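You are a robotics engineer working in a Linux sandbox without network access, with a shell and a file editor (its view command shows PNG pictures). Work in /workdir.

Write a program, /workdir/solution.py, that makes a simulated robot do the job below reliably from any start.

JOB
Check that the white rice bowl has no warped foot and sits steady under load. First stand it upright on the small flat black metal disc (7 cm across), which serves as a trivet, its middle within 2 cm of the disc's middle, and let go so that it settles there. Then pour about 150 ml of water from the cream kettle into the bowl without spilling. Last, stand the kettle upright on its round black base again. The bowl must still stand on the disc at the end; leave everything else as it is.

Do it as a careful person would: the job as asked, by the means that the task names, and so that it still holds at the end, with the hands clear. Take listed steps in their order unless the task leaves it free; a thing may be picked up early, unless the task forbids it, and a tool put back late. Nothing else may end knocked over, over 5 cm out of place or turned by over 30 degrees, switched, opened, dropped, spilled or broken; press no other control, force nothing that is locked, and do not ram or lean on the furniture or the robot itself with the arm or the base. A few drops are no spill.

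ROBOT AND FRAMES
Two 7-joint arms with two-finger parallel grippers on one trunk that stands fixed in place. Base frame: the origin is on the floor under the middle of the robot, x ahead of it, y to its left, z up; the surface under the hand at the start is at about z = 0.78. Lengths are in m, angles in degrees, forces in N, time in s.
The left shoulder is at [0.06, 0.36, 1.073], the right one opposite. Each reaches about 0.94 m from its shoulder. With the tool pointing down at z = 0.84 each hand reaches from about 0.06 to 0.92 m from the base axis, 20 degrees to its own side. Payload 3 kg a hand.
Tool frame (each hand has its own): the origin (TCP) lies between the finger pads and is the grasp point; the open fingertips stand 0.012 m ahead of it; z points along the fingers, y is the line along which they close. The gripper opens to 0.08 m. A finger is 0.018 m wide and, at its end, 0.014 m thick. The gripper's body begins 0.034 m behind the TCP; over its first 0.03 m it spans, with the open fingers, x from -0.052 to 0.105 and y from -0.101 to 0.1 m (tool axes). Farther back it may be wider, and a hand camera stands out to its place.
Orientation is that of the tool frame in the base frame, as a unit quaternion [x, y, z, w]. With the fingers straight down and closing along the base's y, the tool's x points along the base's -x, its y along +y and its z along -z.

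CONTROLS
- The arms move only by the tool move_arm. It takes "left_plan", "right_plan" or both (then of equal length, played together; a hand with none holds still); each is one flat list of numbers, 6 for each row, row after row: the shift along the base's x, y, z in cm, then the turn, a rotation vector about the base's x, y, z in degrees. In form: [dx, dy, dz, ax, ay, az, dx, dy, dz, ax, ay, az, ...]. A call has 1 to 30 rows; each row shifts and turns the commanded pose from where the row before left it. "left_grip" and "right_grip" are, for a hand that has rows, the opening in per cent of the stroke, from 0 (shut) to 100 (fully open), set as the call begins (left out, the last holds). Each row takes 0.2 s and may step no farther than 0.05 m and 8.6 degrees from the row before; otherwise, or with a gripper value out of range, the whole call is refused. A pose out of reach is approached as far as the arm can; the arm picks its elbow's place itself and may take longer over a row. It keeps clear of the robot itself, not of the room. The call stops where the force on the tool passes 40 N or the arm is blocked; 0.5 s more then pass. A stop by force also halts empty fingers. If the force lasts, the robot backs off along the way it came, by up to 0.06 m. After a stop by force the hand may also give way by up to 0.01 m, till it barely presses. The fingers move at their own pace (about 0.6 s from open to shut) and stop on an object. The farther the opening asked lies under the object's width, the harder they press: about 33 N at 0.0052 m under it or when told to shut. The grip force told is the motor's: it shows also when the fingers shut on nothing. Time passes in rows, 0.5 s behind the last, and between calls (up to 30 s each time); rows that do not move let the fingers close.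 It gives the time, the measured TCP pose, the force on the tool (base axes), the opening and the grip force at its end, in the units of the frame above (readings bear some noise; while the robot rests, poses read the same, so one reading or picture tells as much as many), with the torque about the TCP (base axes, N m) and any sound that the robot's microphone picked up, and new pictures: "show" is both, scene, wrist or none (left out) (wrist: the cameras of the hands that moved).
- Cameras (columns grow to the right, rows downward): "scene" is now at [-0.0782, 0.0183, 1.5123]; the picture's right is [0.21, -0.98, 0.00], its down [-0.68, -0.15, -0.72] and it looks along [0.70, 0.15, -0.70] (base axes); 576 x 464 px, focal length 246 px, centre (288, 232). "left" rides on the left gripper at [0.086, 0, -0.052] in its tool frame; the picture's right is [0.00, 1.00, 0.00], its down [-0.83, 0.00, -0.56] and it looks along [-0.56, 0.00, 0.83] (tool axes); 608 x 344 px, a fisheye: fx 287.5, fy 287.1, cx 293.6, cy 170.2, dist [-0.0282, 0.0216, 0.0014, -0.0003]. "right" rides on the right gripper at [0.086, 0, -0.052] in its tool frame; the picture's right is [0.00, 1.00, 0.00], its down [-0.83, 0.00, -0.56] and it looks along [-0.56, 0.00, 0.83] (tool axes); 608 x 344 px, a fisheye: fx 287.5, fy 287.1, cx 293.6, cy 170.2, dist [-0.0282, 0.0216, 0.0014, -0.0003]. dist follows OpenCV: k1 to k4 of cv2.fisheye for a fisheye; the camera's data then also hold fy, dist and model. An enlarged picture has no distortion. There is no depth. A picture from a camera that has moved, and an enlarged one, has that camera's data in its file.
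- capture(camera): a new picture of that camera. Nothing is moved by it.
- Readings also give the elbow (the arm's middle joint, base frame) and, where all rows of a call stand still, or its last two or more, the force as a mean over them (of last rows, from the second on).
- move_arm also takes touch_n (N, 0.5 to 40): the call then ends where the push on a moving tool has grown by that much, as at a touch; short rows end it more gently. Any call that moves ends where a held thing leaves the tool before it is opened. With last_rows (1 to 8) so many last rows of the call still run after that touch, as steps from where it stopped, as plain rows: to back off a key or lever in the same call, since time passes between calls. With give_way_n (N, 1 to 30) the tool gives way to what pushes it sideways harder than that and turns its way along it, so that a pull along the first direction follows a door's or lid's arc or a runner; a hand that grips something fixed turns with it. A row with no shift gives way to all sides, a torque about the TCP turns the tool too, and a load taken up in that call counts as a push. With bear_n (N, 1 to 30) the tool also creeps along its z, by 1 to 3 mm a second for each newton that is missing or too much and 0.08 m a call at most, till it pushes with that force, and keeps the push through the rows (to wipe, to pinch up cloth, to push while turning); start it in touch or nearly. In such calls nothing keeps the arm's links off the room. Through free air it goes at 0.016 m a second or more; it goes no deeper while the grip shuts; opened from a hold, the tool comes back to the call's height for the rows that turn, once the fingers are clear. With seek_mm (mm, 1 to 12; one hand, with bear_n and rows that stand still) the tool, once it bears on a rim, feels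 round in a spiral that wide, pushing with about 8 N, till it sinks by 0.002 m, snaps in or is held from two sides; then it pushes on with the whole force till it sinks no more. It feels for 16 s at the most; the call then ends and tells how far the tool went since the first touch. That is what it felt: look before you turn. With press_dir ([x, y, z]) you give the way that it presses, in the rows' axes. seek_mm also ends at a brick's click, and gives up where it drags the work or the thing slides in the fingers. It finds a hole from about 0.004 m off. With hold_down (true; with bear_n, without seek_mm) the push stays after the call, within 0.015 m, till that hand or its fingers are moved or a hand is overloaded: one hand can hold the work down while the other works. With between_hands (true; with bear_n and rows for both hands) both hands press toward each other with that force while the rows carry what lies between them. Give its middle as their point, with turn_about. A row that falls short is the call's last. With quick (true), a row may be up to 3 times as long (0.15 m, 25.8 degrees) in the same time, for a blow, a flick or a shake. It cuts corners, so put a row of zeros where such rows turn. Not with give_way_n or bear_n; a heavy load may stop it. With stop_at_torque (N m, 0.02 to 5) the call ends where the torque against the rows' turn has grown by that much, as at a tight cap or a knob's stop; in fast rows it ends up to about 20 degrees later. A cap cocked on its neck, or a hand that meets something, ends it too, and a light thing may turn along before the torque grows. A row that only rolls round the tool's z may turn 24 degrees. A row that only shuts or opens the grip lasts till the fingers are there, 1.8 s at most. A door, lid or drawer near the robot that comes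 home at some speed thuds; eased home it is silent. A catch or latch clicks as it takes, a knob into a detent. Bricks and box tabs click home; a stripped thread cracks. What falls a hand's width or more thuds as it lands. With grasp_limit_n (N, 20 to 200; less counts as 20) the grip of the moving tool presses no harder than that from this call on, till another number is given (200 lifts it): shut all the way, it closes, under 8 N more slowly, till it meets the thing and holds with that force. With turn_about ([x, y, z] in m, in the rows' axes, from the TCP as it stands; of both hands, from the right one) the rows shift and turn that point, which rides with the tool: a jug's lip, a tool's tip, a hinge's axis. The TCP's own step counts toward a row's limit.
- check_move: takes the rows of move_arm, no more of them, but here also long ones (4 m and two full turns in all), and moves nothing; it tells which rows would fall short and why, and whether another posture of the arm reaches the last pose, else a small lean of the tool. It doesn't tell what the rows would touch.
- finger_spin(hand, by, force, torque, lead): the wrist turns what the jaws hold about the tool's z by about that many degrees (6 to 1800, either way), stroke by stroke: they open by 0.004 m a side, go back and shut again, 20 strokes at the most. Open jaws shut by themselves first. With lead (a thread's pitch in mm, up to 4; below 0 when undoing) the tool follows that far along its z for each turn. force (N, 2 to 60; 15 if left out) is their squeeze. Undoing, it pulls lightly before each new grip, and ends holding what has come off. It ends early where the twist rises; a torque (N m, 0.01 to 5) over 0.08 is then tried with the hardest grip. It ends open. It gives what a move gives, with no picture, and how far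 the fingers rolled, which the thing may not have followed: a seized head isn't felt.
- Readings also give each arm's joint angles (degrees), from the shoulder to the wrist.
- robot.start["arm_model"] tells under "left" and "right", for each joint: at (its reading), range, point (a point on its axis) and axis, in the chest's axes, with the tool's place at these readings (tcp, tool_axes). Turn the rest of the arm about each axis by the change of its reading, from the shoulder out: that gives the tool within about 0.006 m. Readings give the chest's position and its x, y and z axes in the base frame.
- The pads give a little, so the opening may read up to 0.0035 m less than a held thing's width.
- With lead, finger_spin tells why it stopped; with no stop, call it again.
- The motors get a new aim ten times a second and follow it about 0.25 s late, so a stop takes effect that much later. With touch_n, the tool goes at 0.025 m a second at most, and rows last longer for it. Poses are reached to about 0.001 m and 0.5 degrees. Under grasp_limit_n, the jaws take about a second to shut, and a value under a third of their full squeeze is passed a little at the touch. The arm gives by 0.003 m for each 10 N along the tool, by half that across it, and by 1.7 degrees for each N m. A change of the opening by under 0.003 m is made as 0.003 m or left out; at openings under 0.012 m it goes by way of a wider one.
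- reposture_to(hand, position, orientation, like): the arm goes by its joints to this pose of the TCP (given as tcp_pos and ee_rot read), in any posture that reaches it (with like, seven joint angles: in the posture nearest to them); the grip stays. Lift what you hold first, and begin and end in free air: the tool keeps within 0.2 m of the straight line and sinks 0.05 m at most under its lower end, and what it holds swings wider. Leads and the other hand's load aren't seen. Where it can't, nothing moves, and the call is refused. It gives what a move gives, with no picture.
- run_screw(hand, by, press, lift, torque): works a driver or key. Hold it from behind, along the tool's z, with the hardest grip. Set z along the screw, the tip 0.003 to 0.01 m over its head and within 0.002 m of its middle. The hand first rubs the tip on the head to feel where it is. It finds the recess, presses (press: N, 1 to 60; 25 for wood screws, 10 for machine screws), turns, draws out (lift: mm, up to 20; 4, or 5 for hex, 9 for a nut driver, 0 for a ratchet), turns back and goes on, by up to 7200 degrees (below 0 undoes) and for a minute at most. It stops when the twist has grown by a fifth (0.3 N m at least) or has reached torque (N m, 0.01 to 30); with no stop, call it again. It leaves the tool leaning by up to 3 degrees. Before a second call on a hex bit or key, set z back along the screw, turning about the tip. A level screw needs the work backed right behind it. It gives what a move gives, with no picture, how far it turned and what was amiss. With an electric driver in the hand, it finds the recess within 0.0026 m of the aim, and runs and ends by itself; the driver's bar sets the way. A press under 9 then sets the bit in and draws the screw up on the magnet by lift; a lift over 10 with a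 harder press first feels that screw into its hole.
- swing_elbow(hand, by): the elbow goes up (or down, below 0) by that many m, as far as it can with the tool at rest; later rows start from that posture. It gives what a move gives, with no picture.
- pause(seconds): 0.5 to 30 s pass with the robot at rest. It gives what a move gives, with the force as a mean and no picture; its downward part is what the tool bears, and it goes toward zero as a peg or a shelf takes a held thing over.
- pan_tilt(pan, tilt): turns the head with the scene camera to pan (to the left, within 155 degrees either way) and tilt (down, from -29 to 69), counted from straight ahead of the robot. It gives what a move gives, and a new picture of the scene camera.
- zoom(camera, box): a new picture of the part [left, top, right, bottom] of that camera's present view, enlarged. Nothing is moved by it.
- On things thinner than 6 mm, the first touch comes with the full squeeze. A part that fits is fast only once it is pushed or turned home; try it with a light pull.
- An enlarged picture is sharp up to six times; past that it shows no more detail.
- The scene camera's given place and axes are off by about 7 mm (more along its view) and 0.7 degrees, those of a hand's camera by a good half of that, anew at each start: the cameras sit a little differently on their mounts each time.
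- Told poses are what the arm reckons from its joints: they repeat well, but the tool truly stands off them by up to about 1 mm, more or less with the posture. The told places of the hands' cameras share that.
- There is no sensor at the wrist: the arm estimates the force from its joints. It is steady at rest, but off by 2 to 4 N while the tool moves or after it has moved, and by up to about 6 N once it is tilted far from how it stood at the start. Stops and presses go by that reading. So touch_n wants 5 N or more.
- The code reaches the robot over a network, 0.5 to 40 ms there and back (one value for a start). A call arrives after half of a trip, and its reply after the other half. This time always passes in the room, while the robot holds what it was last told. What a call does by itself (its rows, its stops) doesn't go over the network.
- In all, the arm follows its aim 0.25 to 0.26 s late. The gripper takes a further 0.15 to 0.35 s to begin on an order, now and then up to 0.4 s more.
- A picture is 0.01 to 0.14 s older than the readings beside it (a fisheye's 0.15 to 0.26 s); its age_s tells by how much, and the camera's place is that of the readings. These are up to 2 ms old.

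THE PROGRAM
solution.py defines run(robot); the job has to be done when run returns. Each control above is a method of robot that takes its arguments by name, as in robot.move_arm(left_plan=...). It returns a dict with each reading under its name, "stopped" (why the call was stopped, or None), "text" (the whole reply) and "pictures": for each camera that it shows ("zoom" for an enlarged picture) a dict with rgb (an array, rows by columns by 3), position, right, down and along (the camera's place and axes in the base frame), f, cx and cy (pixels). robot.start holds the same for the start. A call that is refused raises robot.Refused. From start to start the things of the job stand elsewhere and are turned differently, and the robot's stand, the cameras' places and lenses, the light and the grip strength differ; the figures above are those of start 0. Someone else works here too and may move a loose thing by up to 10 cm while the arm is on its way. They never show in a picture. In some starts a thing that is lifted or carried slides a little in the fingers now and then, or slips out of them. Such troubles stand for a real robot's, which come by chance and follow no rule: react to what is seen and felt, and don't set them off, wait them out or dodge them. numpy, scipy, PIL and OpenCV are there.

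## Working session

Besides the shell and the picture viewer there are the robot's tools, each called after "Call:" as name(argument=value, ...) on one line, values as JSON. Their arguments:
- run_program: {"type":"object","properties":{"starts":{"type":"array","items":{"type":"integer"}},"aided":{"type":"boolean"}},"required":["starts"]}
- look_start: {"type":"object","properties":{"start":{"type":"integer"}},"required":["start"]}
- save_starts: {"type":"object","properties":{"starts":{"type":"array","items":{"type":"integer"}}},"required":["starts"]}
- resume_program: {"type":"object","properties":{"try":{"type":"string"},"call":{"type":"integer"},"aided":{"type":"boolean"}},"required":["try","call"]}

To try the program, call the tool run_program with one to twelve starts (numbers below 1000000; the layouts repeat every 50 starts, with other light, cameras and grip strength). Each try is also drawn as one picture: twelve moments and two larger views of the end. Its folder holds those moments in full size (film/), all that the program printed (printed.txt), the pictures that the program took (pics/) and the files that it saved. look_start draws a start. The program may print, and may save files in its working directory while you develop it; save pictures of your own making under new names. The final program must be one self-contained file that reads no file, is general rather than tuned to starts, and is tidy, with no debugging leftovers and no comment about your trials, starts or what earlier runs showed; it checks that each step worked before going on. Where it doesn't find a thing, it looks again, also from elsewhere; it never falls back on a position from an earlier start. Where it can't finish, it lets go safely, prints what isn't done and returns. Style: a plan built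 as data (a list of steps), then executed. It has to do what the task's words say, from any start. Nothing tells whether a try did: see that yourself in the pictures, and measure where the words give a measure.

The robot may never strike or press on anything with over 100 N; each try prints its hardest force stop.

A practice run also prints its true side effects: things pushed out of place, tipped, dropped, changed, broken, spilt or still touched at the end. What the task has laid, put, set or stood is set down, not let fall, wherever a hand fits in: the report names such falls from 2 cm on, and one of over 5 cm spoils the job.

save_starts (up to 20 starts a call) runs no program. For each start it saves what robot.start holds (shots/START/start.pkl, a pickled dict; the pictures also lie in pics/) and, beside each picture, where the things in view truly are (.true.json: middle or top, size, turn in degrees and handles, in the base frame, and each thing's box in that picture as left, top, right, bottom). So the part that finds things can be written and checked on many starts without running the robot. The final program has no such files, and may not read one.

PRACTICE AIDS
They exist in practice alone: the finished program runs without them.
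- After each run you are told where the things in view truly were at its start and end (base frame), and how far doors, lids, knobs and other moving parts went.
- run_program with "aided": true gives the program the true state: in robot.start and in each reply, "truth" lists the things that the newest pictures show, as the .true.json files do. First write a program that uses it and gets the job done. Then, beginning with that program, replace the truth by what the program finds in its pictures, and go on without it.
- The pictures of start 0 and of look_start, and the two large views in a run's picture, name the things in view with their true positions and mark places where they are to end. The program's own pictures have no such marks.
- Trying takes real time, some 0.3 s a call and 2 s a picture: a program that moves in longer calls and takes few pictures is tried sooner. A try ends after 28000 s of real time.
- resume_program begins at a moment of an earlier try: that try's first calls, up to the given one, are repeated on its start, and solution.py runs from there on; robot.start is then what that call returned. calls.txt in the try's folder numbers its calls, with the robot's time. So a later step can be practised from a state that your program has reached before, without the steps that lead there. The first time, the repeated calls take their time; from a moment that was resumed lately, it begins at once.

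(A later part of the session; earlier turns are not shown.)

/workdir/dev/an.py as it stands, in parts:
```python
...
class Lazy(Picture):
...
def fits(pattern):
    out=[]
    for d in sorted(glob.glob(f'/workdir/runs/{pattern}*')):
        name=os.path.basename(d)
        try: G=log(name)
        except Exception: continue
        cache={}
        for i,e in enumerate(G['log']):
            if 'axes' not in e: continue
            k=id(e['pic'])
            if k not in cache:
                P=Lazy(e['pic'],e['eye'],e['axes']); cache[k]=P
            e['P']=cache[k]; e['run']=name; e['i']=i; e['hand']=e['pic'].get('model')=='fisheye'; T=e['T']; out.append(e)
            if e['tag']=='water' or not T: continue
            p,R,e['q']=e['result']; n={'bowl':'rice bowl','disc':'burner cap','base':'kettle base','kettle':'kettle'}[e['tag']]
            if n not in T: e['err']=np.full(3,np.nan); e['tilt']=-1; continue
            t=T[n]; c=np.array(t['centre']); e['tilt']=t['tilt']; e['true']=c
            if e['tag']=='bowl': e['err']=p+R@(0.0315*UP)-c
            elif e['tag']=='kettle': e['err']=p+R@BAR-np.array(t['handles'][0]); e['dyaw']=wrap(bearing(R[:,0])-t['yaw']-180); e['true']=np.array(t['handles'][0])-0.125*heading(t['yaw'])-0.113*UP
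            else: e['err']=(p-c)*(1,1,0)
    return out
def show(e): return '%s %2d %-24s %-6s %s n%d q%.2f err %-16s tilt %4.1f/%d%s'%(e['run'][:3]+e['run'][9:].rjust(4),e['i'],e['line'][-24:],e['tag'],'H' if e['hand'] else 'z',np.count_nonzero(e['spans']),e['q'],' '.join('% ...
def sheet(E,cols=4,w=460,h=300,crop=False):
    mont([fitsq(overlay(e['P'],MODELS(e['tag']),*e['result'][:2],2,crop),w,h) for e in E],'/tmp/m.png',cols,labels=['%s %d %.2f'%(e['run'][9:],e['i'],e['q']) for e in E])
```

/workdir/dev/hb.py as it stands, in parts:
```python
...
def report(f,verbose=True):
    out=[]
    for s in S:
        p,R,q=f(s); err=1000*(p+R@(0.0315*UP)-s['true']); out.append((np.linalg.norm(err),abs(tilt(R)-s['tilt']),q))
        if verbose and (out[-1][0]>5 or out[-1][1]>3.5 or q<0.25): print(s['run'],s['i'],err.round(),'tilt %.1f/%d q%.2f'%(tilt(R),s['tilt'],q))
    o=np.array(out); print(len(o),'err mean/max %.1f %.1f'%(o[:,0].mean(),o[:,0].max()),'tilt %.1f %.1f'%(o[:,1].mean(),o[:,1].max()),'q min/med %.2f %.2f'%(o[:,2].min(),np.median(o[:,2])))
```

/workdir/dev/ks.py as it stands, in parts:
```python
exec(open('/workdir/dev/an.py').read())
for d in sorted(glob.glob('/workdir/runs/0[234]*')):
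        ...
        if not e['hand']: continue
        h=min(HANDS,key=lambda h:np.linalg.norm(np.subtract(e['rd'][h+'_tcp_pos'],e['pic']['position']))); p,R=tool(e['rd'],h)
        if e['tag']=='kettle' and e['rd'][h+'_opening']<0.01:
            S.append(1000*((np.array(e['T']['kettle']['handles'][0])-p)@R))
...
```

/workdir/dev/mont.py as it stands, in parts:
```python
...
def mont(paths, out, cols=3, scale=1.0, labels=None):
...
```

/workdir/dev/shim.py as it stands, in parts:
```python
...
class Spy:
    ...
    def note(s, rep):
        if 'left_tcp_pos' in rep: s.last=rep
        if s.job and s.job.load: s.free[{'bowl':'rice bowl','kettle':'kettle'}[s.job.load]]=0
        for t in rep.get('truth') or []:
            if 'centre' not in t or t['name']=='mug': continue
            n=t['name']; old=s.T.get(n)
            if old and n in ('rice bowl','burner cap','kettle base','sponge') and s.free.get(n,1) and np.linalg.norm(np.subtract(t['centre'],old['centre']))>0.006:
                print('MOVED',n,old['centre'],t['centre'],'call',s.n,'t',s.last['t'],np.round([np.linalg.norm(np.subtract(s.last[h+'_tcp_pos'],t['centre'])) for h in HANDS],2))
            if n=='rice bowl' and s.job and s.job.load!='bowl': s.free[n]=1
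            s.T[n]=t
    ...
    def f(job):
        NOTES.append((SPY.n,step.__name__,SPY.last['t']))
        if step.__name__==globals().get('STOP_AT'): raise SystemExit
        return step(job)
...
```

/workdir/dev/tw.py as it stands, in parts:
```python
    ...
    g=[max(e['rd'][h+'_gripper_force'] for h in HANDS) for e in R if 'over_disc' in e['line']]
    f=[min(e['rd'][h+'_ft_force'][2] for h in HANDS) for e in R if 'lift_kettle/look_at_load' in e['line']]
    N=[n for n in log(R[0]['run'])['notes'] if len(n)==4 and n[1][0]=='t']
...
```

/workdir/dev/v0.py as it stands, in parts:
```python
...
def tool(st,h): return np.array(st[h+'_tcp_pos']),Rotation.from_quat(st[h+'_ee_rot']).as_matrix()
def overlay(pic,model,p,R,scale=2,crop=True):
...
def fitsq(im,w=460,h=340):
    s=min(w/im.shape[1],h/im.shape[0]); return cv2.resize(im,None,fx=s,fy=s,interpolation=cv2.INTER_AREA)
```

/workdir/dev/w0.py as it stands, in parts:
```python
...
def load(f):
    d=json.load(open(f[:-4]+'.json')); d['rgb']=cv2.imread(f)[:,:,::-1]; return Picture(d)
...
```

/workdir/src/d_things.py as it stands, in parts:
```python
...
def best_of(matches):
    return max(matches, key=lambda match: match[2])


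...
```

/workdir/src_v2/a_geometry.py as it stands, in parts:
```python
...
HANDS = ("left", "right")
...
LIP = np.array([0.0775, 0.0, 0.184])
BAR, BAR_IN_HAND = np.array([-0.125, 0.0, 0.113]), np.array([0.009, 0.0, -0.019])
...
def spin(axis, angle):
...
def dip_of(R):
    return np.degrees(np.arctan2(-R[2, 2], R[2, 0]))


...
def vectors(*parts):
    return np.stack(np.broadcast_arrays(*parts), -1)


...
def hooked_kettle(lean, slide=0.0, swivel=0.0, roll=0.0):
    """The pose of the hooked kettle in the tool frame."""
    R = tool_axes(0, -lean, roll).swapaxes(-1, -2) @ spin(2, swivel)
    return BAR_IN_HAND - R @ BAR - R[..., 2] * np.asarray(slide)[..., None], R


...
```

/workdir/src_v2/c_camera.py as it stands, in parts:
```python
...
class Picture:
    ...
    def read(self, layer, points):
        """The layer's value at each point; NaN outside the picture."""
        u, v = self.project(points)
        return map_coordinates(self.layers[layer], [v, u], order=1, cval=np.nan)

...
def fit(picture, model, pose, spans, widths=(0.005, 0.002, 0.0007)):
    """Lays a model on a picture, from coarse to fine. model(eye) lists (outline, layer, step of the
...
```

```bash
cd /workdir; export OMP_NUM_THREADS=1; cat > dev/kp.py <<'E'
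exec(open('/workdir/dev/an.py').read())
for pat in sys.argv[1:]:
  for e in fits(pat):
    if e['tag']=='kettle' and e['hand'] and 'true' in e:
        h=min(HANDS,key=lambda h:np.linalg.norm(np.subtract(e['rd'][h+'_tcp_pos'],e['pic']['position']))); p,R=tool(e['rd'],h)
        if e['rd'][h+'_opening']<0.01:
            P,Q,_=e['result']
            print(show(e),'call',e['call'],'dip %.0f'%dip_of(R),'bar',(1000*((np.array(e['T']['kettle']['handles'][0])-p)@R)).round(),'lip',(P+Q@LIP).round(3),'B',e['T']['rice bowl']['centre'],'F',e['rd'][h+'_ft_force'])
    if e['tag']=='water': print('   water',e['result'])
E
python dev/kp.py 048_start170 048_start153
```

```text
048 170 53 lift_kettle/look_at_load kettle H n6 q0.46 err    1   -0   20   tilt 14.3/2 yaw 1.0 call 100 dip -7 bar [-19.  -0. -25.] lip [ 0.92  -0.141  0.984] B [0.467, 0.318, 0.828] F [-0.7, 1.1, -17.4]
048 170 54 lift_kettle/look_at_load kettle H n6 q0.46 err    1   -0   20   tilt 14.3/2 yaw 1.0 call 100 dip -7 bar [-19.  -0. -25.] lip [ 0.92  -0.141  0.984] B [0.467, 0.318, 0.828] F [-0.7, 1.1, -17.4]
048 170 55 lift_kettle/look_at_load kettle H n6 q0.46 err    1   -0   20   tilt 14.3/2 yaw 1.0 call 100 dip -7 bar [-19.  -0. -25.] lip [ 0.92  -0.141  0.984] B [0.467, 0.318, 0.828] F [-0.7, 1.1, -17.4]
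048 170 56 arry_kettle/look_at_load kettle H n6 q0.41 err    1    4   11   tilt 38.8/28 yaw 0.1 call 103 dip 19 bar [-19.   0. -25.] lip [0.615 0.345 1.117] B [0.467, 0.318, 0.828] F [1.9, -2.2, -11.5]
048 170 57 arry_kettle/look_at_load kettle H n6 q0.41 err    1    4   11   tilt 38.7/28 yaw 0.0 call 103 dip 19 bar [-19.   0. -25.] lip [0.615 0.344 1.117] B [0.467, 0.318, 0.828] F [1.9, -2.2, -11.5]
048 170 58 arry_kettle/look_at_load kettle H n6 q0.40 err    3    4    5   tilt 37.2/28 yaw 1.7 call 103 dip 19 bar [-19.   0. -25.] lip [0.612 0.346 1.116] B [0.467, 0.318, 0.828] F [1.9, -2.2, -11.5]
048 170 59 carry_kettle/tip         kettle H n3 q0.39 err   -3   15   15   tilt 56.5/43 yaw 4.8 call 104 dip 35 bar [-19.  -1. -26.] lip [0.462 0.296 0.942] B [0.467, 0.318, 0.828] F [1.0, -3.7, -8.2]
048 170 60 carry_kettle/tip         kettle H n3 q0.29 err   -4   18   20   tilt 66.7/49 yaw 4.9 call 105 dip 45 bar [-33.  -0. -24.] lip [0.474 0.291 0.915] B [0.467, 0.318, 0.828] F [1.3, -3.6, -9.7]
048 170 62 pour/pour_to/tip         kettle H n3 q0.54 err   -1    4   -1   tilt 48.7/49 yaw 1.5 call 107 dip 48 bar [-34.  -0. -23.] lip [0.463 0.33  0.951] B [0.467, 0.318, 0.828] F [1.8, -3.6, -10.2]
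   water 0.0
048 170 64 pour/pour_to/tip         kettle H n3 q0.54 err   -0    4    0   tilt 50.0/49 yaw 1.7 call 109 dip 51 bar [-35.  -1. -20.] lip [0.468 0.298 0.957] B [0.467, 0.318, 0.828] F [0.1, -1.2, -11.7]
   water 0.0
048 170 66 pour/pour_to/tip         kettle H n3 q0.51 err   -1    6    2   tilt 52.4/50 yaw 0.4 call 111 dip 54 bar [-35.  -1. -20.] lip [0.469 0.298 0.952] B [0.467, 0.318, 0.828] F [-0.3, -0.1, -9.2]
   water 0.0
048 170 68 pour/pour_to/tip         kettle H n3 q0.49 err   -1    6    3   tilt 55.4/53 yaw 0.4 call 113 dip 57 bar [-36.  -1. -19.] lip [0.471 0.294 0.939] B [0.467, 0.318, 0.828] F [-0.4, -2.0, -9.6]
   water 0.0
048 170 70 pour/pour_to/tip         kettle H n3 q0.47 err   -1    7    3   tilt 57.4/54 yaw -0.3 call 115 dip 60 bar [-36.  -1. -18.] lip [0.469 0.296 0.935] B [0.467, 0.318, 0.828] F [0.7, -2.9, -11.0]
   water 0.0
048 170 72 pour/pour_to/tip         kettle H n3 q0.44 err   -1    8    3   tilt 56.8/53 yaw 0.1 call 117 dip 63 bar [-40.  -1. -15.] lip [0.466 0.301 0.936] B [0.467, 0.318, 0.828] F [-1.4, -1.7, -12.8]
   water 0.0
048 170 74 pour/pour_to/tip         kettle H n3 q0.53 err    0    8    0   tilt 55.6/53 yaw 2.9 call 119 dip 66 bar [-41.  -2. -14.] lip [0.465 0.302 0.939] B [0.467, 0.318, 0.828] F [1.2, -0.3, -11.7]
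   water 0.0
048 170 76 pour/pour_to/tip         kettle H n3 q0.48 err   -1   11    2   tilt 55.4/51 yaw 2.1 call 121 dip 69 bar [-45.  -2. -11.] lip [0.468 0.303 0.941] B [0.467, 0.318, 0.828] F [-2.4, -1.3, -10.9]
   water 0.0
048 170 78 pour/pour_to/tip         kettle H n3 q0.37 err   -1   15    4   tilt 55.2/51 yaw 3.2 call 123 dip 72 bar [-46.  -3.  -7.] lip [0.466 0.304 0.942] B [0.467, 0.318, 0.828] F [-1.4, -1.7, -10.7]
   water 0.0
048 170 80 pour/pour_to/tip         kettle H n3 q0.37 err   -3   28   13   tilt 57.3/51 yaw 1.7 call 125 dip 75 bar [-47.  -4.  -5.] lip [0.471 0.308 0.944] B [0.467, 0.318, 0.828] F [-1.4, 0.0, -11.6]
   water 0.0
048 170 82 pour/pour_to/tip         kettle H n3 q0.32 err   -5   30   16   tilt 59.0/49 yaw -5.2 call 127 dip 78 bar [-48.  -3.  -1.] lip [0.478 0.302 0.935] B [0.467, 0.318, 0.828] F [-2.9, -1.7, -11.8]
   water 0.0
048 170 84 pour/pour_to/tip         kettle H n3 q0.26 err   -6   33   33   tilt 103.3/50 yaw -160.1 call 129 dip 81 bar [-49.  -2.   1.] lip [0.504 0.165 0.875] B [0.467, 0.318, 0.828] F [-0.2, -0.2, -14.2]
   water 0.0
048 170 86 pour/pour_to/tip         kettle H n3 q0.16 err  -18   81   25   tilt 104.0/46 yaw 159.1 call 131 dip 84 bar [-50.  -3.   6.] lip [0.419 0.339 0.889] B [0.471, 0.382, 0.823] F [0.3, -0.8, -12.8]
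   water None
048 170 88 ower_kettle/look_at_load kettle H n6 q0.35 err   -9   -6   40   tilt 20.2/26 yaw 2.3 call 136 dip 2 bar [-51.  -1.  -5.] lip [ 0.839 -0.137  1.127] B [0.472, 0.382, 0.823] F [-1.5, 2.0, -17.2]
048 170 89 ower_kettle/look_at_load kettle H n6 q0.34 err   -9   -6   40   tilt 20.2/26 yaw 2.3 call 136 dip 2 bar [-51.  -1.  -5.] lip [ 0.839 -0.137  1.127] B [0.472, 0.382, 0.823] F [-1.5, 2.0, -17.2]
048 170 90 ower_kettle/look_at_load kettle H n6 q0.35 err   -9   -6   40   tilt 20.2/26 yaw 2.3 call 136 dip 2 bar [-51.  -1.  -5.] lip [ 0.839 -0.137  1.127] B [0.472, 0.382, 0.823] F [-1.5, 2.0, -17.2]
048 170 91 ower_kettle/look_at_load kettle H n6 q0.33 err    7   -4   29   tilt  2.3/9 yaw 2.7 call 138 dip 20 bar [-51.  -1.  -4.] lip [ 0.906 -0.141  1.009] B [0.472, 0.382, 0.823] F [-5.6, 3.6, 8.8]
048 170 92 ower_kettle/look_at_load kettle H n6 q0.33 err    9   -4   27   tilt  2.2/9 yaw 3.4 call 138 dip 20 bar [-51.  -1.  -4.] lip [ 0.908 -0.139  1.006] B [0.472, 0.382, 0.823] F [-5.6, 3.6, 8.8]
048 170 93 ower_kettle/look_at_load kettle H n6 q0.30 err    3   -6   44   tilt  3.4/9 yaw 2.3 call 138 dip 20 bar [-51.  -1.  -4.] lip [ 0.902 -0.142  1.023] B [0.472, 0.382, 0.823] F [-5.6, 3.6, 8.8]
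048 153 45 lift_kettle/look_at_load kettle H n6 q0.38 err   -4    4   24   tilt 12.7/6 yaw -0.4 call 93 dip -10 bar [-23.  -0. -23.] lip [ 0.84  -0.14   0.995] B [0.484, 0.112, 0.828] F [5.6, -0.8, -11.8]
048 153 46 lift_kettle/look_at_load kettle H n6 q0.38 err   -4    4   24   tilt 13.0/6 yaw -2.2 call 93 dip -10 bar [-23.  -0. -23.] lip [ 0.835 -0.143  0.995] B [0.484, 0.112, 0.828] F [5.6, -0.8, -11.8]
048 153 47 lift_kettle/look_at_load kettle H n6 q0.38 err   -4    4   24   tilt 12.8/6 yaw -0.4 call 93 dip -10 bar [-23.  -0. -23.] lip [ 0.84  -0.14   0.995] B [0.484, 0.112, 0.828] F [5.6, -0.8, -11.8]
048 153 48 arry_kettle/look_at_load kettle H n6 q0.35 err    2   -7   26   tilt 41.8/24 yaw 0.8 call 96 dip 20 bar [-22.   0. -23.] lip [0.626 0.143 1.179] B [0.484, 0.112, 0.828] F [3.6, -0.9, -10.5]
048 153 49 arry_kettle/look_at_load kettle H n6 q0.32 err    1   -3   23   tilt 39.9/24 yaw -0.9 call 96 dip 20 bar [-22.   0. -23.] lip [0.622 0.142 1.182] B [0.484, 0.112, 0.828] F [3.6, -0.9, -10.5]
048 153 50 arry_kettle/look_at_load kettle H n6 q0.35 err    2   -7   26   tilt 41.8/24 yaw 0.7 call 96 dip 20 bar [-22.   0. -23.] lip [0.626 0.142 1.179] B [0.484, 0.112, 0.828] F [3.6, -0.9, -10.5]
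048 153 51 carry_kettle/tip         kettle H n3 q0.32 err    1   -7   13   tilt 53.9/39 yaw 0.4 call 97 dip 35 bar [-23.   0. -23.] lip [0.472 0.139 0.934] B [0.484, 0.112, 0.828] F [3.1, 0.0, -11.1]
048 153 52 carry_kettle/tip         kettle H n3 q0.33 err    2  -20   16   tilt 67.8/50 yaw 5.0 call 98 dip 46 bar [-23.  -1. -24.] lip [0.481 0.136 0.921] B [0.484, 0.112, 0.828] F [3.9, -1.5, -10.2]
048 153 54 pour/pour_to/tip         kettle H n3 q0.34 err    3  -21   16   tilt 71.0/53 yaw 3.7 call 100 dip 49 bar [-23.  -1. -23.] lip [0.473 0.139 0.91 ] B [0.484, 0.112, 0.828] F [3.5, -0.2, -11.8]
   water 0.0
048 153 56 pour/pour_to/tip         kettle H n3 q0.33 err    3  -21   15   tilt 73.8/56 yaw 1.4 call 102 dip 52 bar [-23.  -0. -22.] lip [0.472 0.138 0.906] B [0.484, 0.112, 0.828] F [3.1, 0.0, -11.9]
   water 0.0
048 153 58 pour/pour_to/tip         kettle H n3 q0.32 err    3  -23   14   tilt 76.7/58 yaw 2.9 call 104 dip 55 bar [-23.  -1. -23.] lip [0.475 0.139 0.902] B [0.484, 0.112, 0.828] F [3.4, -0.7, -11.0]
   water 0.0
048 153 60 pour/pour_to/tip         kettle H n3 q0.26 err    5  -26   16   tilt 78.6/56 yaw 27.9 call 106 dip 58 bar [-25.   1. -21.] lip [0.493 0.135 0.905] B [0.484, 0.112, 0.828] F [2.5, -1.6, -12.9]
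   water 0.0
048 153 62 pour/pour_to/tip         kettle H n3 q0.28 err    6  -29   15   tilt 81.8/58 yaw 36.3 call 108 dip 61 bar [-25.   1. -20.] lip [0.475 0.138 0.899] B [0.484, 0.112, 0.828] F [3.3, 0.7, -11.3]
   water 0.0
048 153 64 pour/pour_to/tip         kettle H n3 q0.56 err    1   -3   -1   tilt 60.5/60 yaw 0.4 call 110 dip 64 bar [-24.   1. -19.] lip [0.463 0.09  0.938] B [0.484, 0.112, 0.828] F [2.9, -0.4, -14.9]
   water 0.0
048 153 66 pour/pour_to/tip         kettle H n3 q0.51 err    1   -5   -1   tilt 62.6/62 yaw 0.2 call 112 dip 67 bar [-26.   0. -19.] lip [0.472 0.136 0.926] B [0.484, 0.112, 0.828] F [3.6, -0.4, -12.9]
   water 0.0
048 153 68 pour/pour_to/tip         kettle H n3 q0.50 err    1   -6   -1   tilt 64.3/62 yaw 0.3 call 114 dip 70 bar [-26.   1. -18.] lip [0.474 0.134 0.924] B [0.484, 0.112, 0.828] F [2.6, 0.3, -12.7]
   water 0.0
048 153 70 pour/pour_to/tip         kettle H n3 q0.54 err    1   -5   -1   tilt 65.9/65 yaw 0.4 call 116 dip 73 bar [-26.   0. -18.] lip [0.475 0.135 0.919] B [0.484, 0.112, 0.828] F [2.6, 1.0, -12.7]
   water 0.0
048 153 72 pour/pour_to/tip         kettle H n3 q0.54 err    1   -6   -1   tilt 68.7/68 yaw 0.3 call 118 dip 76 bar [-26.   0. -18.] lip [0.475 0.139 0.915] B [0.484, 0.112, 0.828] F [2.8, 2.0, -12.8]
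   water 0.0
048 153 74 pour/pour_to/tip         kettle H n3 q0.53 err    1   -5   -2   tilt 71.5/70 yaw -0.2 call 120 dip 79 bar [-26.  -0. -18.] lip [0.474 0.139 0.909] B [0.484, 0.112, 0.828] F [3.2, 0.5, -14.1]
   water 0.0
048 153 76 pour/pour_to/tip         kettle H n3 q0.53 err    1   -5   -2   tilt 74.4/73 yaw 0.2 call 122 dip 82 bar [-27.   0. -18.] lip [0.473 0.139 0.905] B [0.484, 0.112, 0.828] F [1.6, 0.6, -12.6]
   water 0.0
048 153 78 pour/pour_to/tip         kettle H n3 q0.54 err    1   -5   -2   tilt 77.6/77 yaw 0.8 call 124 dip 85 bar [-27.   0. -18.] lip [0.475 0.139 0.901] B [0.484, 0.112, 0.828] F [3.2, 0.9, -12.7]
   water 38.277506729226445
048 153 80 pour/pour_to/tip         kettle H n3 q0.53 err    1   -4   -3   tilt 79.7/79 yaw -0.7 call 126 dip 88 bar [-26.   0. -18.] lip [0.475 0.139 0.901] B [0.484, 0.112, 0.828] F [2.4, -0.2, -13.5]
   water 63.16842885852318
   water 83.05526042478209
   water 98.62215208371376
   water 111.45022449137237
   water 116.99991537954698
   water 126.85818219955272
048 153 87 pour/look_at_load        kettle H n3 q0.55 err    1   -5   -2   tilt 74.1/73 yaw 0.7 call 140 dip 82 bar [-27.   0. -18.] lip [0.474 0.137 0.905] B [0.484, 0.112, 0.828] F [4.7, 0.7, -11.6]
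   water 144.84378671048916
048 153 90 ower_kettle/look_at_load kettle H n6 q0.35 err    1    7   12   tilt 19.2/3 yaw 4.4 call 145 dip -0 bar [-27.  -1. -23.] lip [ 0.831 -0.093  0.995] B [0.484, 0.112, 0.828] F [5.1, -0.8, -10.2]
048 153 91 ower_kettle/look_at_load kettle H n6 q0.35 err    1    7   12   tilt 19.2/3 yaw 4.4 call 145 dip -0 bar [-27.  -1. -23.] lip [ 0.831 -0.093  0.995] B [0.484, 0.112, 0.828] F [5.1, -0.8, -10.2]
048 153 92 ower_kettle/look_at_load kettle H n6 q0.35 err    0    6   11   tilt 17.1/3 yaw -0.1 call 145 dip -0 bar [-27.  -1. -23.] lip [ 0.82  -0.101  0.997] B [0.484, 0.112, 0.828] F [5.1, -0.8, -10.2]
048 153 93 ower_kettle/look_at_load kettle H n6 q0.36 err   -2    5   14   tilt  6.9/13 yaw 0.2 call 147 dip -16 bar [-27.  -0. -23.] lip [ 0.847 -0.133  0.985] B [0.484, 0.112, 0.828] F [3.5, -2.9, -9.6]
048 153 94 ower_kettle/look_at_load kettle H n6 q0.36 err   -2    5   14   tilt  6.8/13 yaw 0.4 call 147 dip -16 bar [-27.  -0. -23.] lip [ 0.847 -0.132  0.986] B [0.484, 0.112, 0.828] F [3.5, -2.9, -9.6]
048 153 95 ower_kettle/look_at_load kettle H n6 q0.35 err   -7    5   10   tilt  9.0/13 yaw 0.1 call 147 dip -16 bar [-27.  -0. -23.] lip [ 0.843 -0.126  0.997] B [0.484, 0.112, 0.828] F [3.5, -2.9, -9.6]
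```

View /workdir/runs/048_start170/film.png

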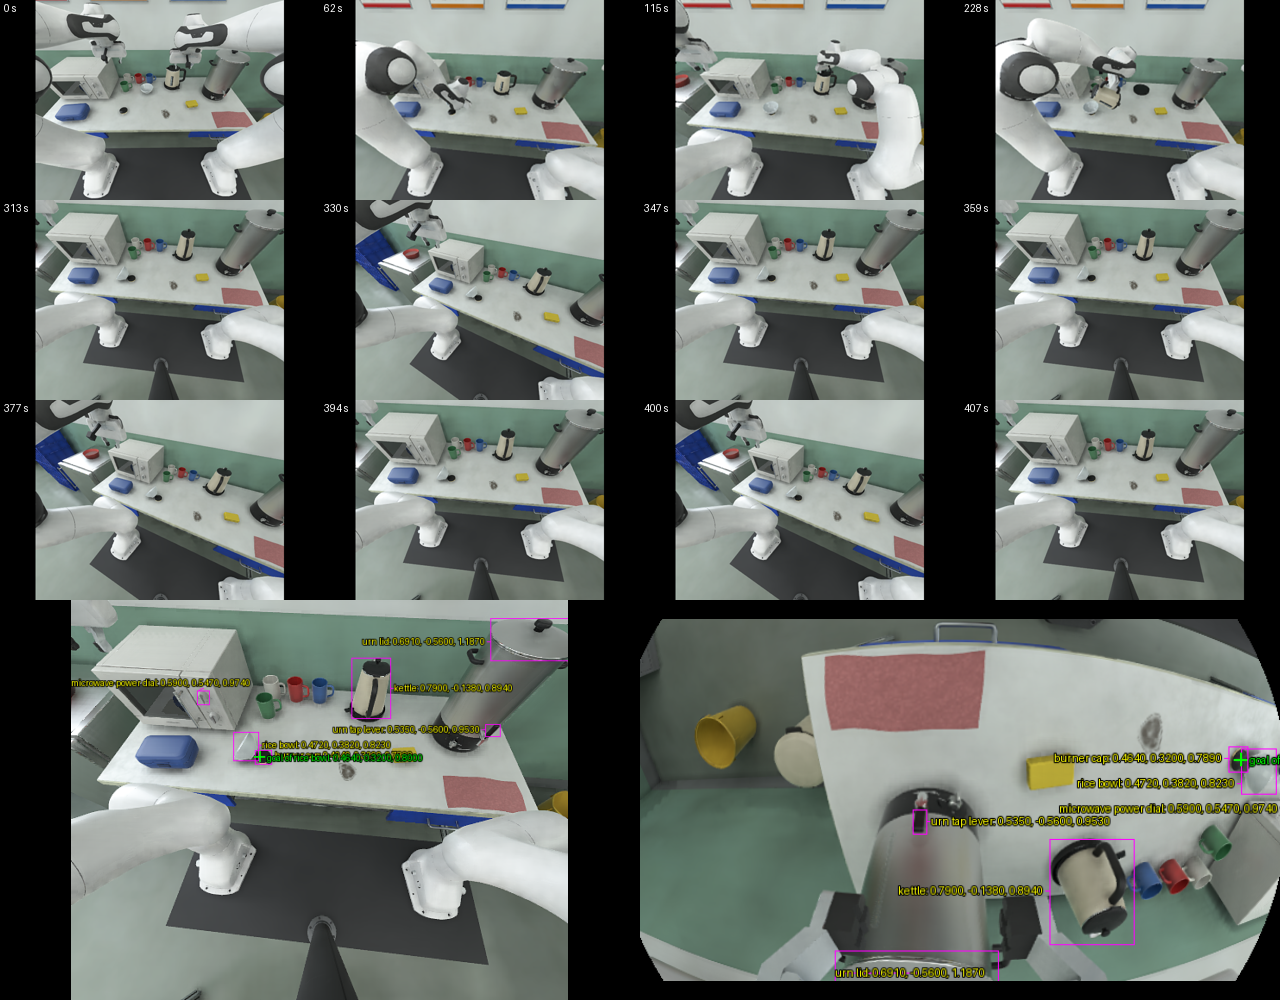

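```bash
cd /workdir; export OMP_NUM_THREADS=1; cat > dev/kf.py <<'E'
exec(open('/workdir/dev/an.py').read())
E=fits('048'); ims=[]; labs=[]
for run,i in (('170',53),('170',56),('170',60),('153',45),('153',52),('170',88)):
    e=[e for e in E if e['run'].endswith(run) and e['i']==i][0]
    h='left' if np.linalg.norm(np.subtract(e['rd']['left_tcp_pos'],e['pic']['position']))<0.2 else 'right'; T=tool(e['rd'],h); k=e['T']['kettle']
    bar=(np.array(k['handles'][0])-T[0])@T[1]; lean0=k['tilt']-dip_of(T[1]) if i!=88 else -k['tilt']-dip_of(T[1])
    R0=hooked_kettle(lean0)[1]; p0=bar-R0@BAR
    def pose(l,dx,dy,dz,sw):
        R=spin(1,l)@R0@spin(2,sw); p=bar+vectors(dx,dy,dz)-R@BAR
        return T[0]+p@T[1].T,T[1]@R
    p,R,q=fit(e['P'],kettle_model,pose,[3,.004,.003,.004,4])
    off=(BAR_IN_HAND-((p+R@BAR-T[0])@T[1]))@(T[1].T@R)
    print(run,i,'lean %.0f'%lean0,'q true %.2f found %.2f'%(q,e['q']),'offset in kettle axes',(1000*off).round())
    ims+=[fitsq(overlay(e['P'],kettle_model,*r,2,False),460,260) for r in((p,R),e['result'][:2])]; labs+=['%s %d true'%(run,i),'found']
mont(ims,'/tmp/m.png',4,labels=labs)
E
python dev/kf.py
```

```text
170 53 lean 9 q true 0.72 found 0.46 offset in kettle axes [ 2.  1. 31.]
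170 56 lean 9 q true 0.59 found 0.41 offset in kettle axes [ 2. -1. 31.]
170 60 lean 4 q true 0.67 found 0.29 offset in kettle axes [ 3. -1. 38.]
153 45 lean 16 q true 0.39 found 0.38 offset in kettle axes [-4. -1. 29.]
153 52 lean 4 q true 0.62 found 0.33 offset in kettle axes [ 3. -1. 34.]
170 88 lean -28 q true 0.49 found 0.35 offset in kettle axes [15.  0. 60.]
```

View /tmp/m.png

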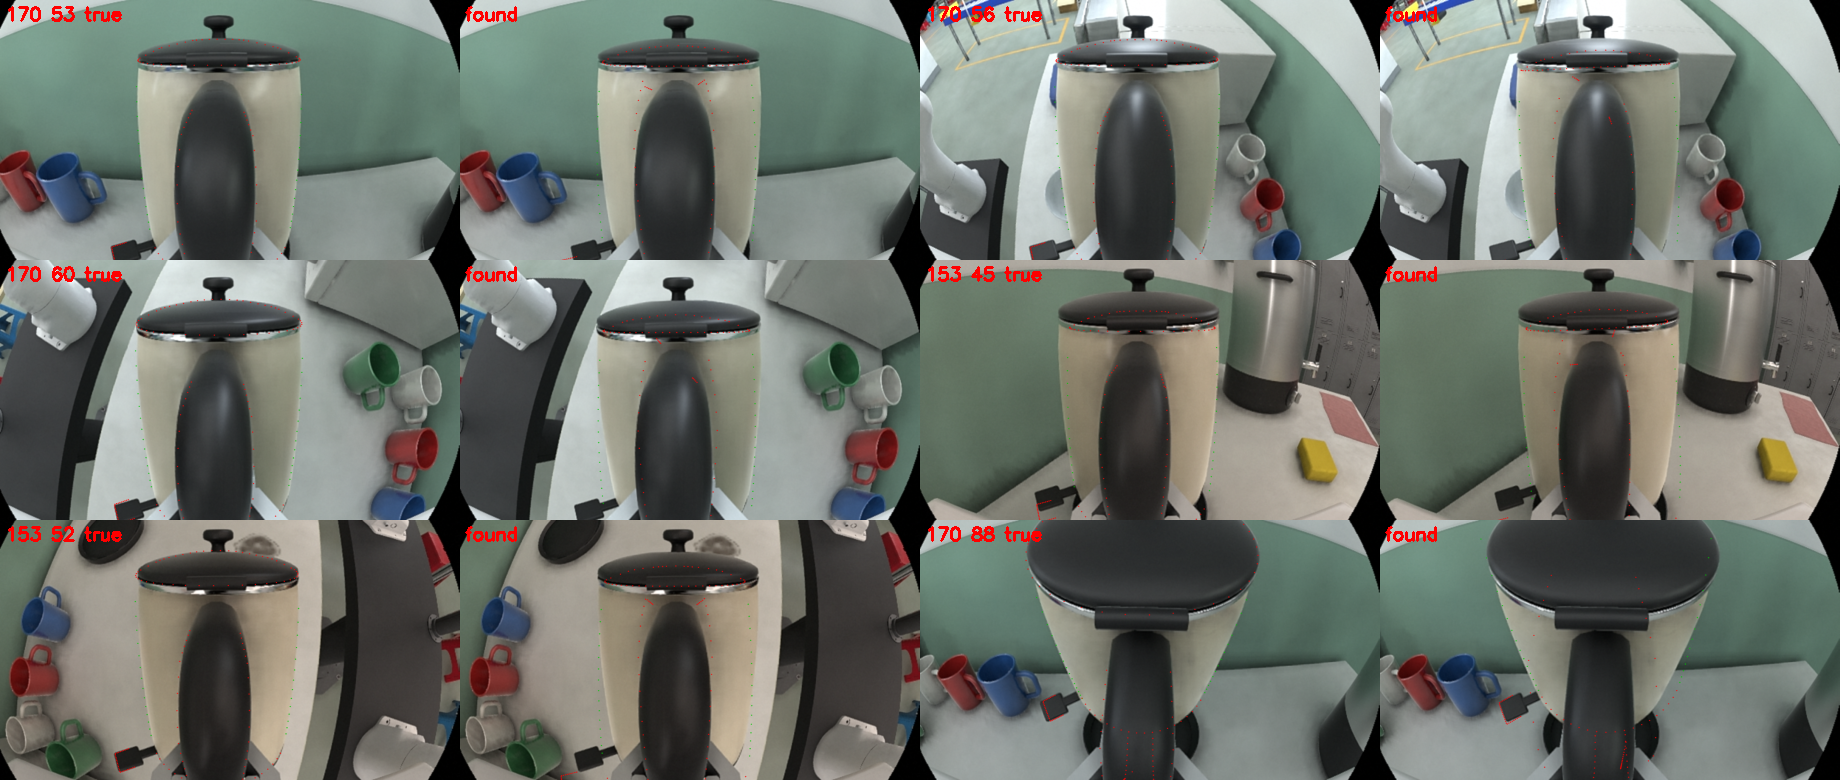

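```bash
cd /workdir; export OMP_NUM_THREADS=1; cat > dev/hk.py <<'E'
exec(open('/workdir/dev/an.py').read())
if not os.path.exists('/tmp/hk.pkl'):
    S=[]
    for d in sorted(glob.glob('/workdir/runs/0[345]*')):
        name=os.path.basename(d)
        if int(name[:3])<35: continue
        try: E=[e for e in fits(name) if e['run']==name and e['T'] and e['tag']=='kettle' and e['hand']]
        except Exception: continue
        seen=set()
        for e in E:
            h=min(HANDS,key=lambda h:np.linalg.norm(np.subtract(e['rd'][h+'_tcp_pos'],e['pic']['position']))); T=tool(e['rd'],h)
            if e['rd'][h+'_opening']>0.01 or e['call'] in seen: continue
            seen.add(e['call']); k=e['T']['kettle']; bar=(np.array(k['handles'][0])-T[0])@T[1]; cen=(np.array(k['centre'])-T[0])@T[1]
            pic=dict(e['pic']); pic['rgb']=cv2.imencode('.png',np.asarray(pic['rgb']))[1]
            S.append(dict(run=name[:3]+' '+name[9:],i=e['i'],line=e['line'],pic=pic,eye=e['eye'],axes=e['axes'],tool=T,bar=bar,cen=cen,tilt=k['tilt'],dip=dip_of(T[1]),quick=np.count_nonzero(e['spans'])==3,result=e['result']))
    pickle.dump(S,open('/tmp/hk.pkl','wb'))
S=pickle.load(open('/tmp/hk.pkl','rb'))
def lean_of(R): return np.degrees(np.arctan2(R[2,2],R[0,2]))
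def slide_of(h): return (BAR_IN_HAND-h[0]-h[1]@BAR)@h[1][:,2]
for s in S:
    v=s['cen']-s['bar']; s['lean']=np.degrees(np.arctan2(-v[0],v[2]))-9.1
    if s['dip']>30: s['lean']=s['tilt']-s['dip']
    R=hooked_kettle(s['lean'])[1]; s['hang']=(s['bar']-R@BAR,R); s['slide']=slide_of(s['hang'])
def pic(s):
    d=dict(s['pic']); d['rgb']=cv2.imdecode(d['rgb'],1); return Lazy(d,s['eye'],s['axes'])
def errs(s,h):
    t=s['hang']; return lean_of(h[1])-s['lean'],1000*(slide_of(h)-s['slide']),1000*np.linalg.norm(h[0]+h[1]@LIP-t[0]-t[1]@LIP)
def inhand(s,m): return (m[0]-s['tool'][0])@s['tool'][1],s['tool'][1].T@m[1]
def report(f,sel,lim=15):
    out=[]; t=0
    for s in sel:
        P=pic(s); P.layers; t0=time.time(); m=f(s,P); t+=time.time()-t0; e=errs(s,inhand(s,m)); out.append((*e,m[2]))
        if e[2]>lim: print('  ',s['run'],s['i'],s['line'][-16:],'dip %.0f lean %.0f slide %.0f'%(s['dip'],s['lean'],1000*s['slide']),'err lean %.0f slide %.0f lip %.0f q%.2f'%out[-1])
    o=np.array(out); print(len(o),'lip mean %.1f p95 %.1f max %.1f'%(o[:,2].mean(),np.percentile(o[:,2],95),o[:,2].max()),'lean %.1f±%.1f slide %.1f±%.1f max %.0f'%(o[:,0].mean(),o[:,0].std(),o[:,1].mean(),o[:,1].std(),o[:,1].max()),'q min/med %.2f %.2f'%(o[:,3].min(),np.median(o[:,3])),'%.2fs'%(t/len(o)),flush=True)
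N=[s for s in S if not s['run'].startswith('048')]; X=[s for s in S if s['run'].startswith('048')]
E
cat > /tmp/t.py <<'E'
exec(open('/workdir/dev/hk.py').read())
report(lambda s,P:s['result'],[s for s in N if s['quick']],20)
report(lambda s,P:s['result'],[s for s in N if not s['quick']],20)
print('slide',np.percentile([1000*s['slide'] for s in N],[0,5,50,95,100]),'lean',np.percentile([s['lean'] for s in N],[0,5,50,95,100]))
J=[(b['lean']-a['lean'],b['dip']-a['dip'],b['run'],b['i'],b['line'][-12:]) for a,b in zip(N,N[1:]) if a['run']==b['run'] and b['quick']]
print(sorted(J)[:6],sorted(J)[-6:])
E
time python /tmp/t.py; ls -la /tmp/hk.pkl
```

```text
   035 117 76 pour/pour_to/tip dip 70 lean -5 slide 5 err lean 9 slide -5 lip 32 q0.52
   035 124 62 pour/pour_to/tip dip 67 lean -1 slide 4 err lean 8 slide -4 lip 26 q0.44
   046 121 102 pour/pour_to/tip dip 89 lean -15 slide 4 err lean 11 slide -21 lip 24 q0.19
   046 121 105 pour/pour_to/tip dip 90 lean -16 slide 4 err lean 8 slide -8 lip 25 q0.25
   046 121 109 pour/pour_to/tip dip 91 lean -16 slide 4 err lean 7 slide -7 lip 22 q0.25
920 lip mean 5.4 p95 11.4 max 32.4 lean 1.1±1.6 slide -3.2±3.0 max 9 q min/med 0.16 0.47 0.00s
178 lip mean 5.7 p95 14.4 max 16.9 lean -0.1±1.5 slide -2.0±4.6 max 11 q min/med 0.38 0.59 0.00s
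slide [-2.4578 -1.4217  1.8996  5.2072  9.9445] lean [-16.5112 -15.7573  -2.9747   9.2975   9.8492]
[(np.float64(-11.488772864941595), np.float64(2.4887728649415948), '035 117', 76, '/pour_to/tip'), (np.float64(-10.341103150072726), np.float64(3.341103150072726), '036 134', 68, '/pour_to/tip'), (np.float64(-8.870044975987355), np.float64(2.870044975987355), '035 124', 62, '/pour_to/tip'), (np.float64(-7.598812849089185), np.float64(3.5988128490891853), '036 130', 62, '/pour_to/tip'), (np.float64(-7.192020013579878), np.float64(3.192020013579878), '046 102', 62, '/pour_to/tip'), (np.float64(-6.119912770134022), np.float64(1.1199127701340217), '040 125', 170, '/pour_to/tip')] [(np.float64(10.15660668551304), np.float64(-15.15660668551304), '040 125', 286, 'look_at_load'), (np.float64(10.228522455433776), np.float64(-14.228522455433776), '041 159', 104, 'look_at_load'), (np.float64(11.647580754262506), np.float64(-16.647580754262506), '037 113', 105, 'look_at_load'), (np.float64(11.810511939955461), np.float64(-15.810511939955461), '041 175', 138, 'look_at_load'), (np.float64(11.93906521472178), np.float64(-14.93906521472178), '041 175', 108, 'look_at_load'), (np.float64(12.129108976947052), np.float64(-15.129108976947052), '041 121', 118, 'look_at_load')]
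-rw-r--r-- 1 agent agent 310980945 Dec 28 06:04 /tmp/hk.pkl
real	0m35.083s
user	0m30.047s
sys	0m3.355s
```

```bash
cd /workdir; export OMP_NUM_THREADS=1; cat > /tmp/t.py <<'E'
exec(open('/workdir/dev/hk.py').read())
def one(s,P,lean0,slide0,spans):
    T=s['tool']
    def pose(lean,slide,swivel,roll,dy,dz):
        p,R=hooked_kettle(lean0+lean,slide0+slide,swivel,roll)
        return T[0]+(p+vectors(0.0,dy,dz))@T[1].T,T[1]@R
    return fit(P,kettle_model,pose,(spans+[0]*3)[:6])
Q=[s for s in N if s['quick']]; hard=sorted(Q,key=lambda s:s['result'][2])[:40]; some=Q[::20]
XX=[s for s in X if s['slide']<0.05]
V={'old':lambda s,P:one(s,P,0,0,[22,.045,10]),
   'v1':lambda s,P:one(s,P,-3,0.018,[17,.026,10]),
   'v2':lambda s,P:best_of(one(s,P,-3,c,[17,.014,10]) for c in(0.005,0.033)),
   'v3':lambda s,P:one(s,P,-3,0.005,[17,.014,10])}
for n in sys.argv[1:]:
    print('==',n)
    for sel in(hard,some,XX): report(V[n],sel,1000 if n in('old','v3') and sel is XX else 20)
E
(python /tmp/t.py old v1 > /tmp/a.txt & python /tmp/t.py v2 v3 > /tmp/b.txt; wait); cat /tmp/a.txt /tmp/b.txt
```

```text
== old
   046 121 102 pour/pour_to/tip dip 89 lean -15 slide 4 err lean 11 slide -21 lip 24 q0.19
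   046 121 105 pour/pour_to/tip dip 90 lean -16 slide 4 err lean 8 slide -8 lip 25 q0.25
   046 121 109 pour/pour_to/tip dip 91 lean -16 slide 4 err lean 7 slide -7 lip 22 q0.25
40 lip mean 9.7 p95 22.0 max 24.6 lean 2.9±2.5 slide -5.8±5.5 max 3 q min/med 0.16 0.27 0.32s
   035 117 76 pour/pour_to/tip dip 70 lean -5 slide 5 err lean 9 slide -5 lip 32 q0.52
   035 124 62 pour/pour_to/tip dip 67 lean -1 slide 4 err lean 8 slide -4 lip 26 q0.44
46 lip mean 6.7 p95 15.4 max 32.4 lean 1.4±2.3 slide -3.4±3.4 max 5 q min/med 0.24 0.46 0.32s
31 lip mean 24.9 p95 59.3 max 60.8 lean 9.9±8.6 slide -14.8±10.8 max -3 q min/med 0.26 0.44 0.32s
== v1
   046 121 105 pour/pour_to/tip dip 90 lean -16 slide 4 err lean 7 slide -6 lip 24 q0.26
   046 121 109 pour/pour_to/tip dip 91 lean -16 slide 4 err lean 7 slide -7 lip 22 q0.25
40 lip mean 9.0 p95 18.7 max 23.6 lean 2.4±2.2 slide -4.0±3.4 max 4 q min/med 0.24 0.28 0.32s
   035 117 76 pour/pour_to/tip dip 70 lean -5 slide 5 err lean 9 slide -4 lip 33 q0.51
   035 124 62 pour/pour_to/tip dip 67 lean -1 slide 4 err lean 8 slide -4 lip 26 q0.44
46 lip mean 6.6 p95 15.3 max 33.0 lean 1.4±2.2 slide -3.3±3.1 max 5 q min/med 0.24 0.47 0.31s
31 lip mean 5.6 p95 10.3 max 14.4 lean 0.8±1.3 slide -2.0±3.4 max 5 q min/med 0.45 0.54 0.32s
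== v2
   046 121 105 pour/pour_to/tip dip 90 lean -16 slide 4 err lean 7 slide -6 lip 24 q0.26
   046 121 109 pour/pour_to/tip dip 91 lean -16 slide 4 err lean 6 slide -6 lip 21 q0.25
40 lip mean 9.2 p95 18.6 max 23.6 lean 2.4±2.3 slide -4.0±3.8 max 4 q min/med 0.24 0.27 0.62s
   035 117 76 pour/pour_to/tip dip 70 lean -5 slide 5 err lean 9 slide -4 lip 33 q0.50
   035 124 62 pour/pour_to/tip dip 67 lean -1 slide 4 err lean 7 slide -3 lip 25 q0.44
46 lip mean 6.5 p95 15.2 max 32.8 lean 1.4±2.1 slide -3.5±3.0 max 5 q min/med 0.24 0.47 0.62s
31 lip mean 5.6 p95 10.3 max 14.7 lean 0.7±1.1 slide -1.6±3.2 max 5 q min/med 0.44 0.54 0.61s
== v3
   046 121 105 pour/pour_to/tip dip 90 lean -16 slide 4 err lean 7 slide -6 lip 24 q0.26
   046 121 109 pour/pour_to/tip dip 91 lean -16 slide 4 err lean 6 slide -6 lip 21 q0.25
40 lip mean 9.2 p95 18.6 max 23.6 lean 2.4±2.3 slide -4.1±3.7 max 4 q min/med 0.24 0.27 0.30s
   035 117 76 pour/pour_to/tip dip 70 lean -5 slide 5 err lean 9 slide -4 lip 33 q0.52
   035 124 62 pour/pour_to/tip dip 67 lean -1 slide 4 err lean 7 slide -3 lip 25 q0.43
46 lip mean 6.4 p95 15.2 max 32.7 lean 1.4±2.1 slide -3.4±3.0 max 5 q min/med 0.24 0.47 0.30s
31 lip mean 17.1 p95 28.9 max 31.2 lean 6.1±4.6 slide -18.9±6.9 max -10 q min/med 0.17 0.27 0.30s
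```

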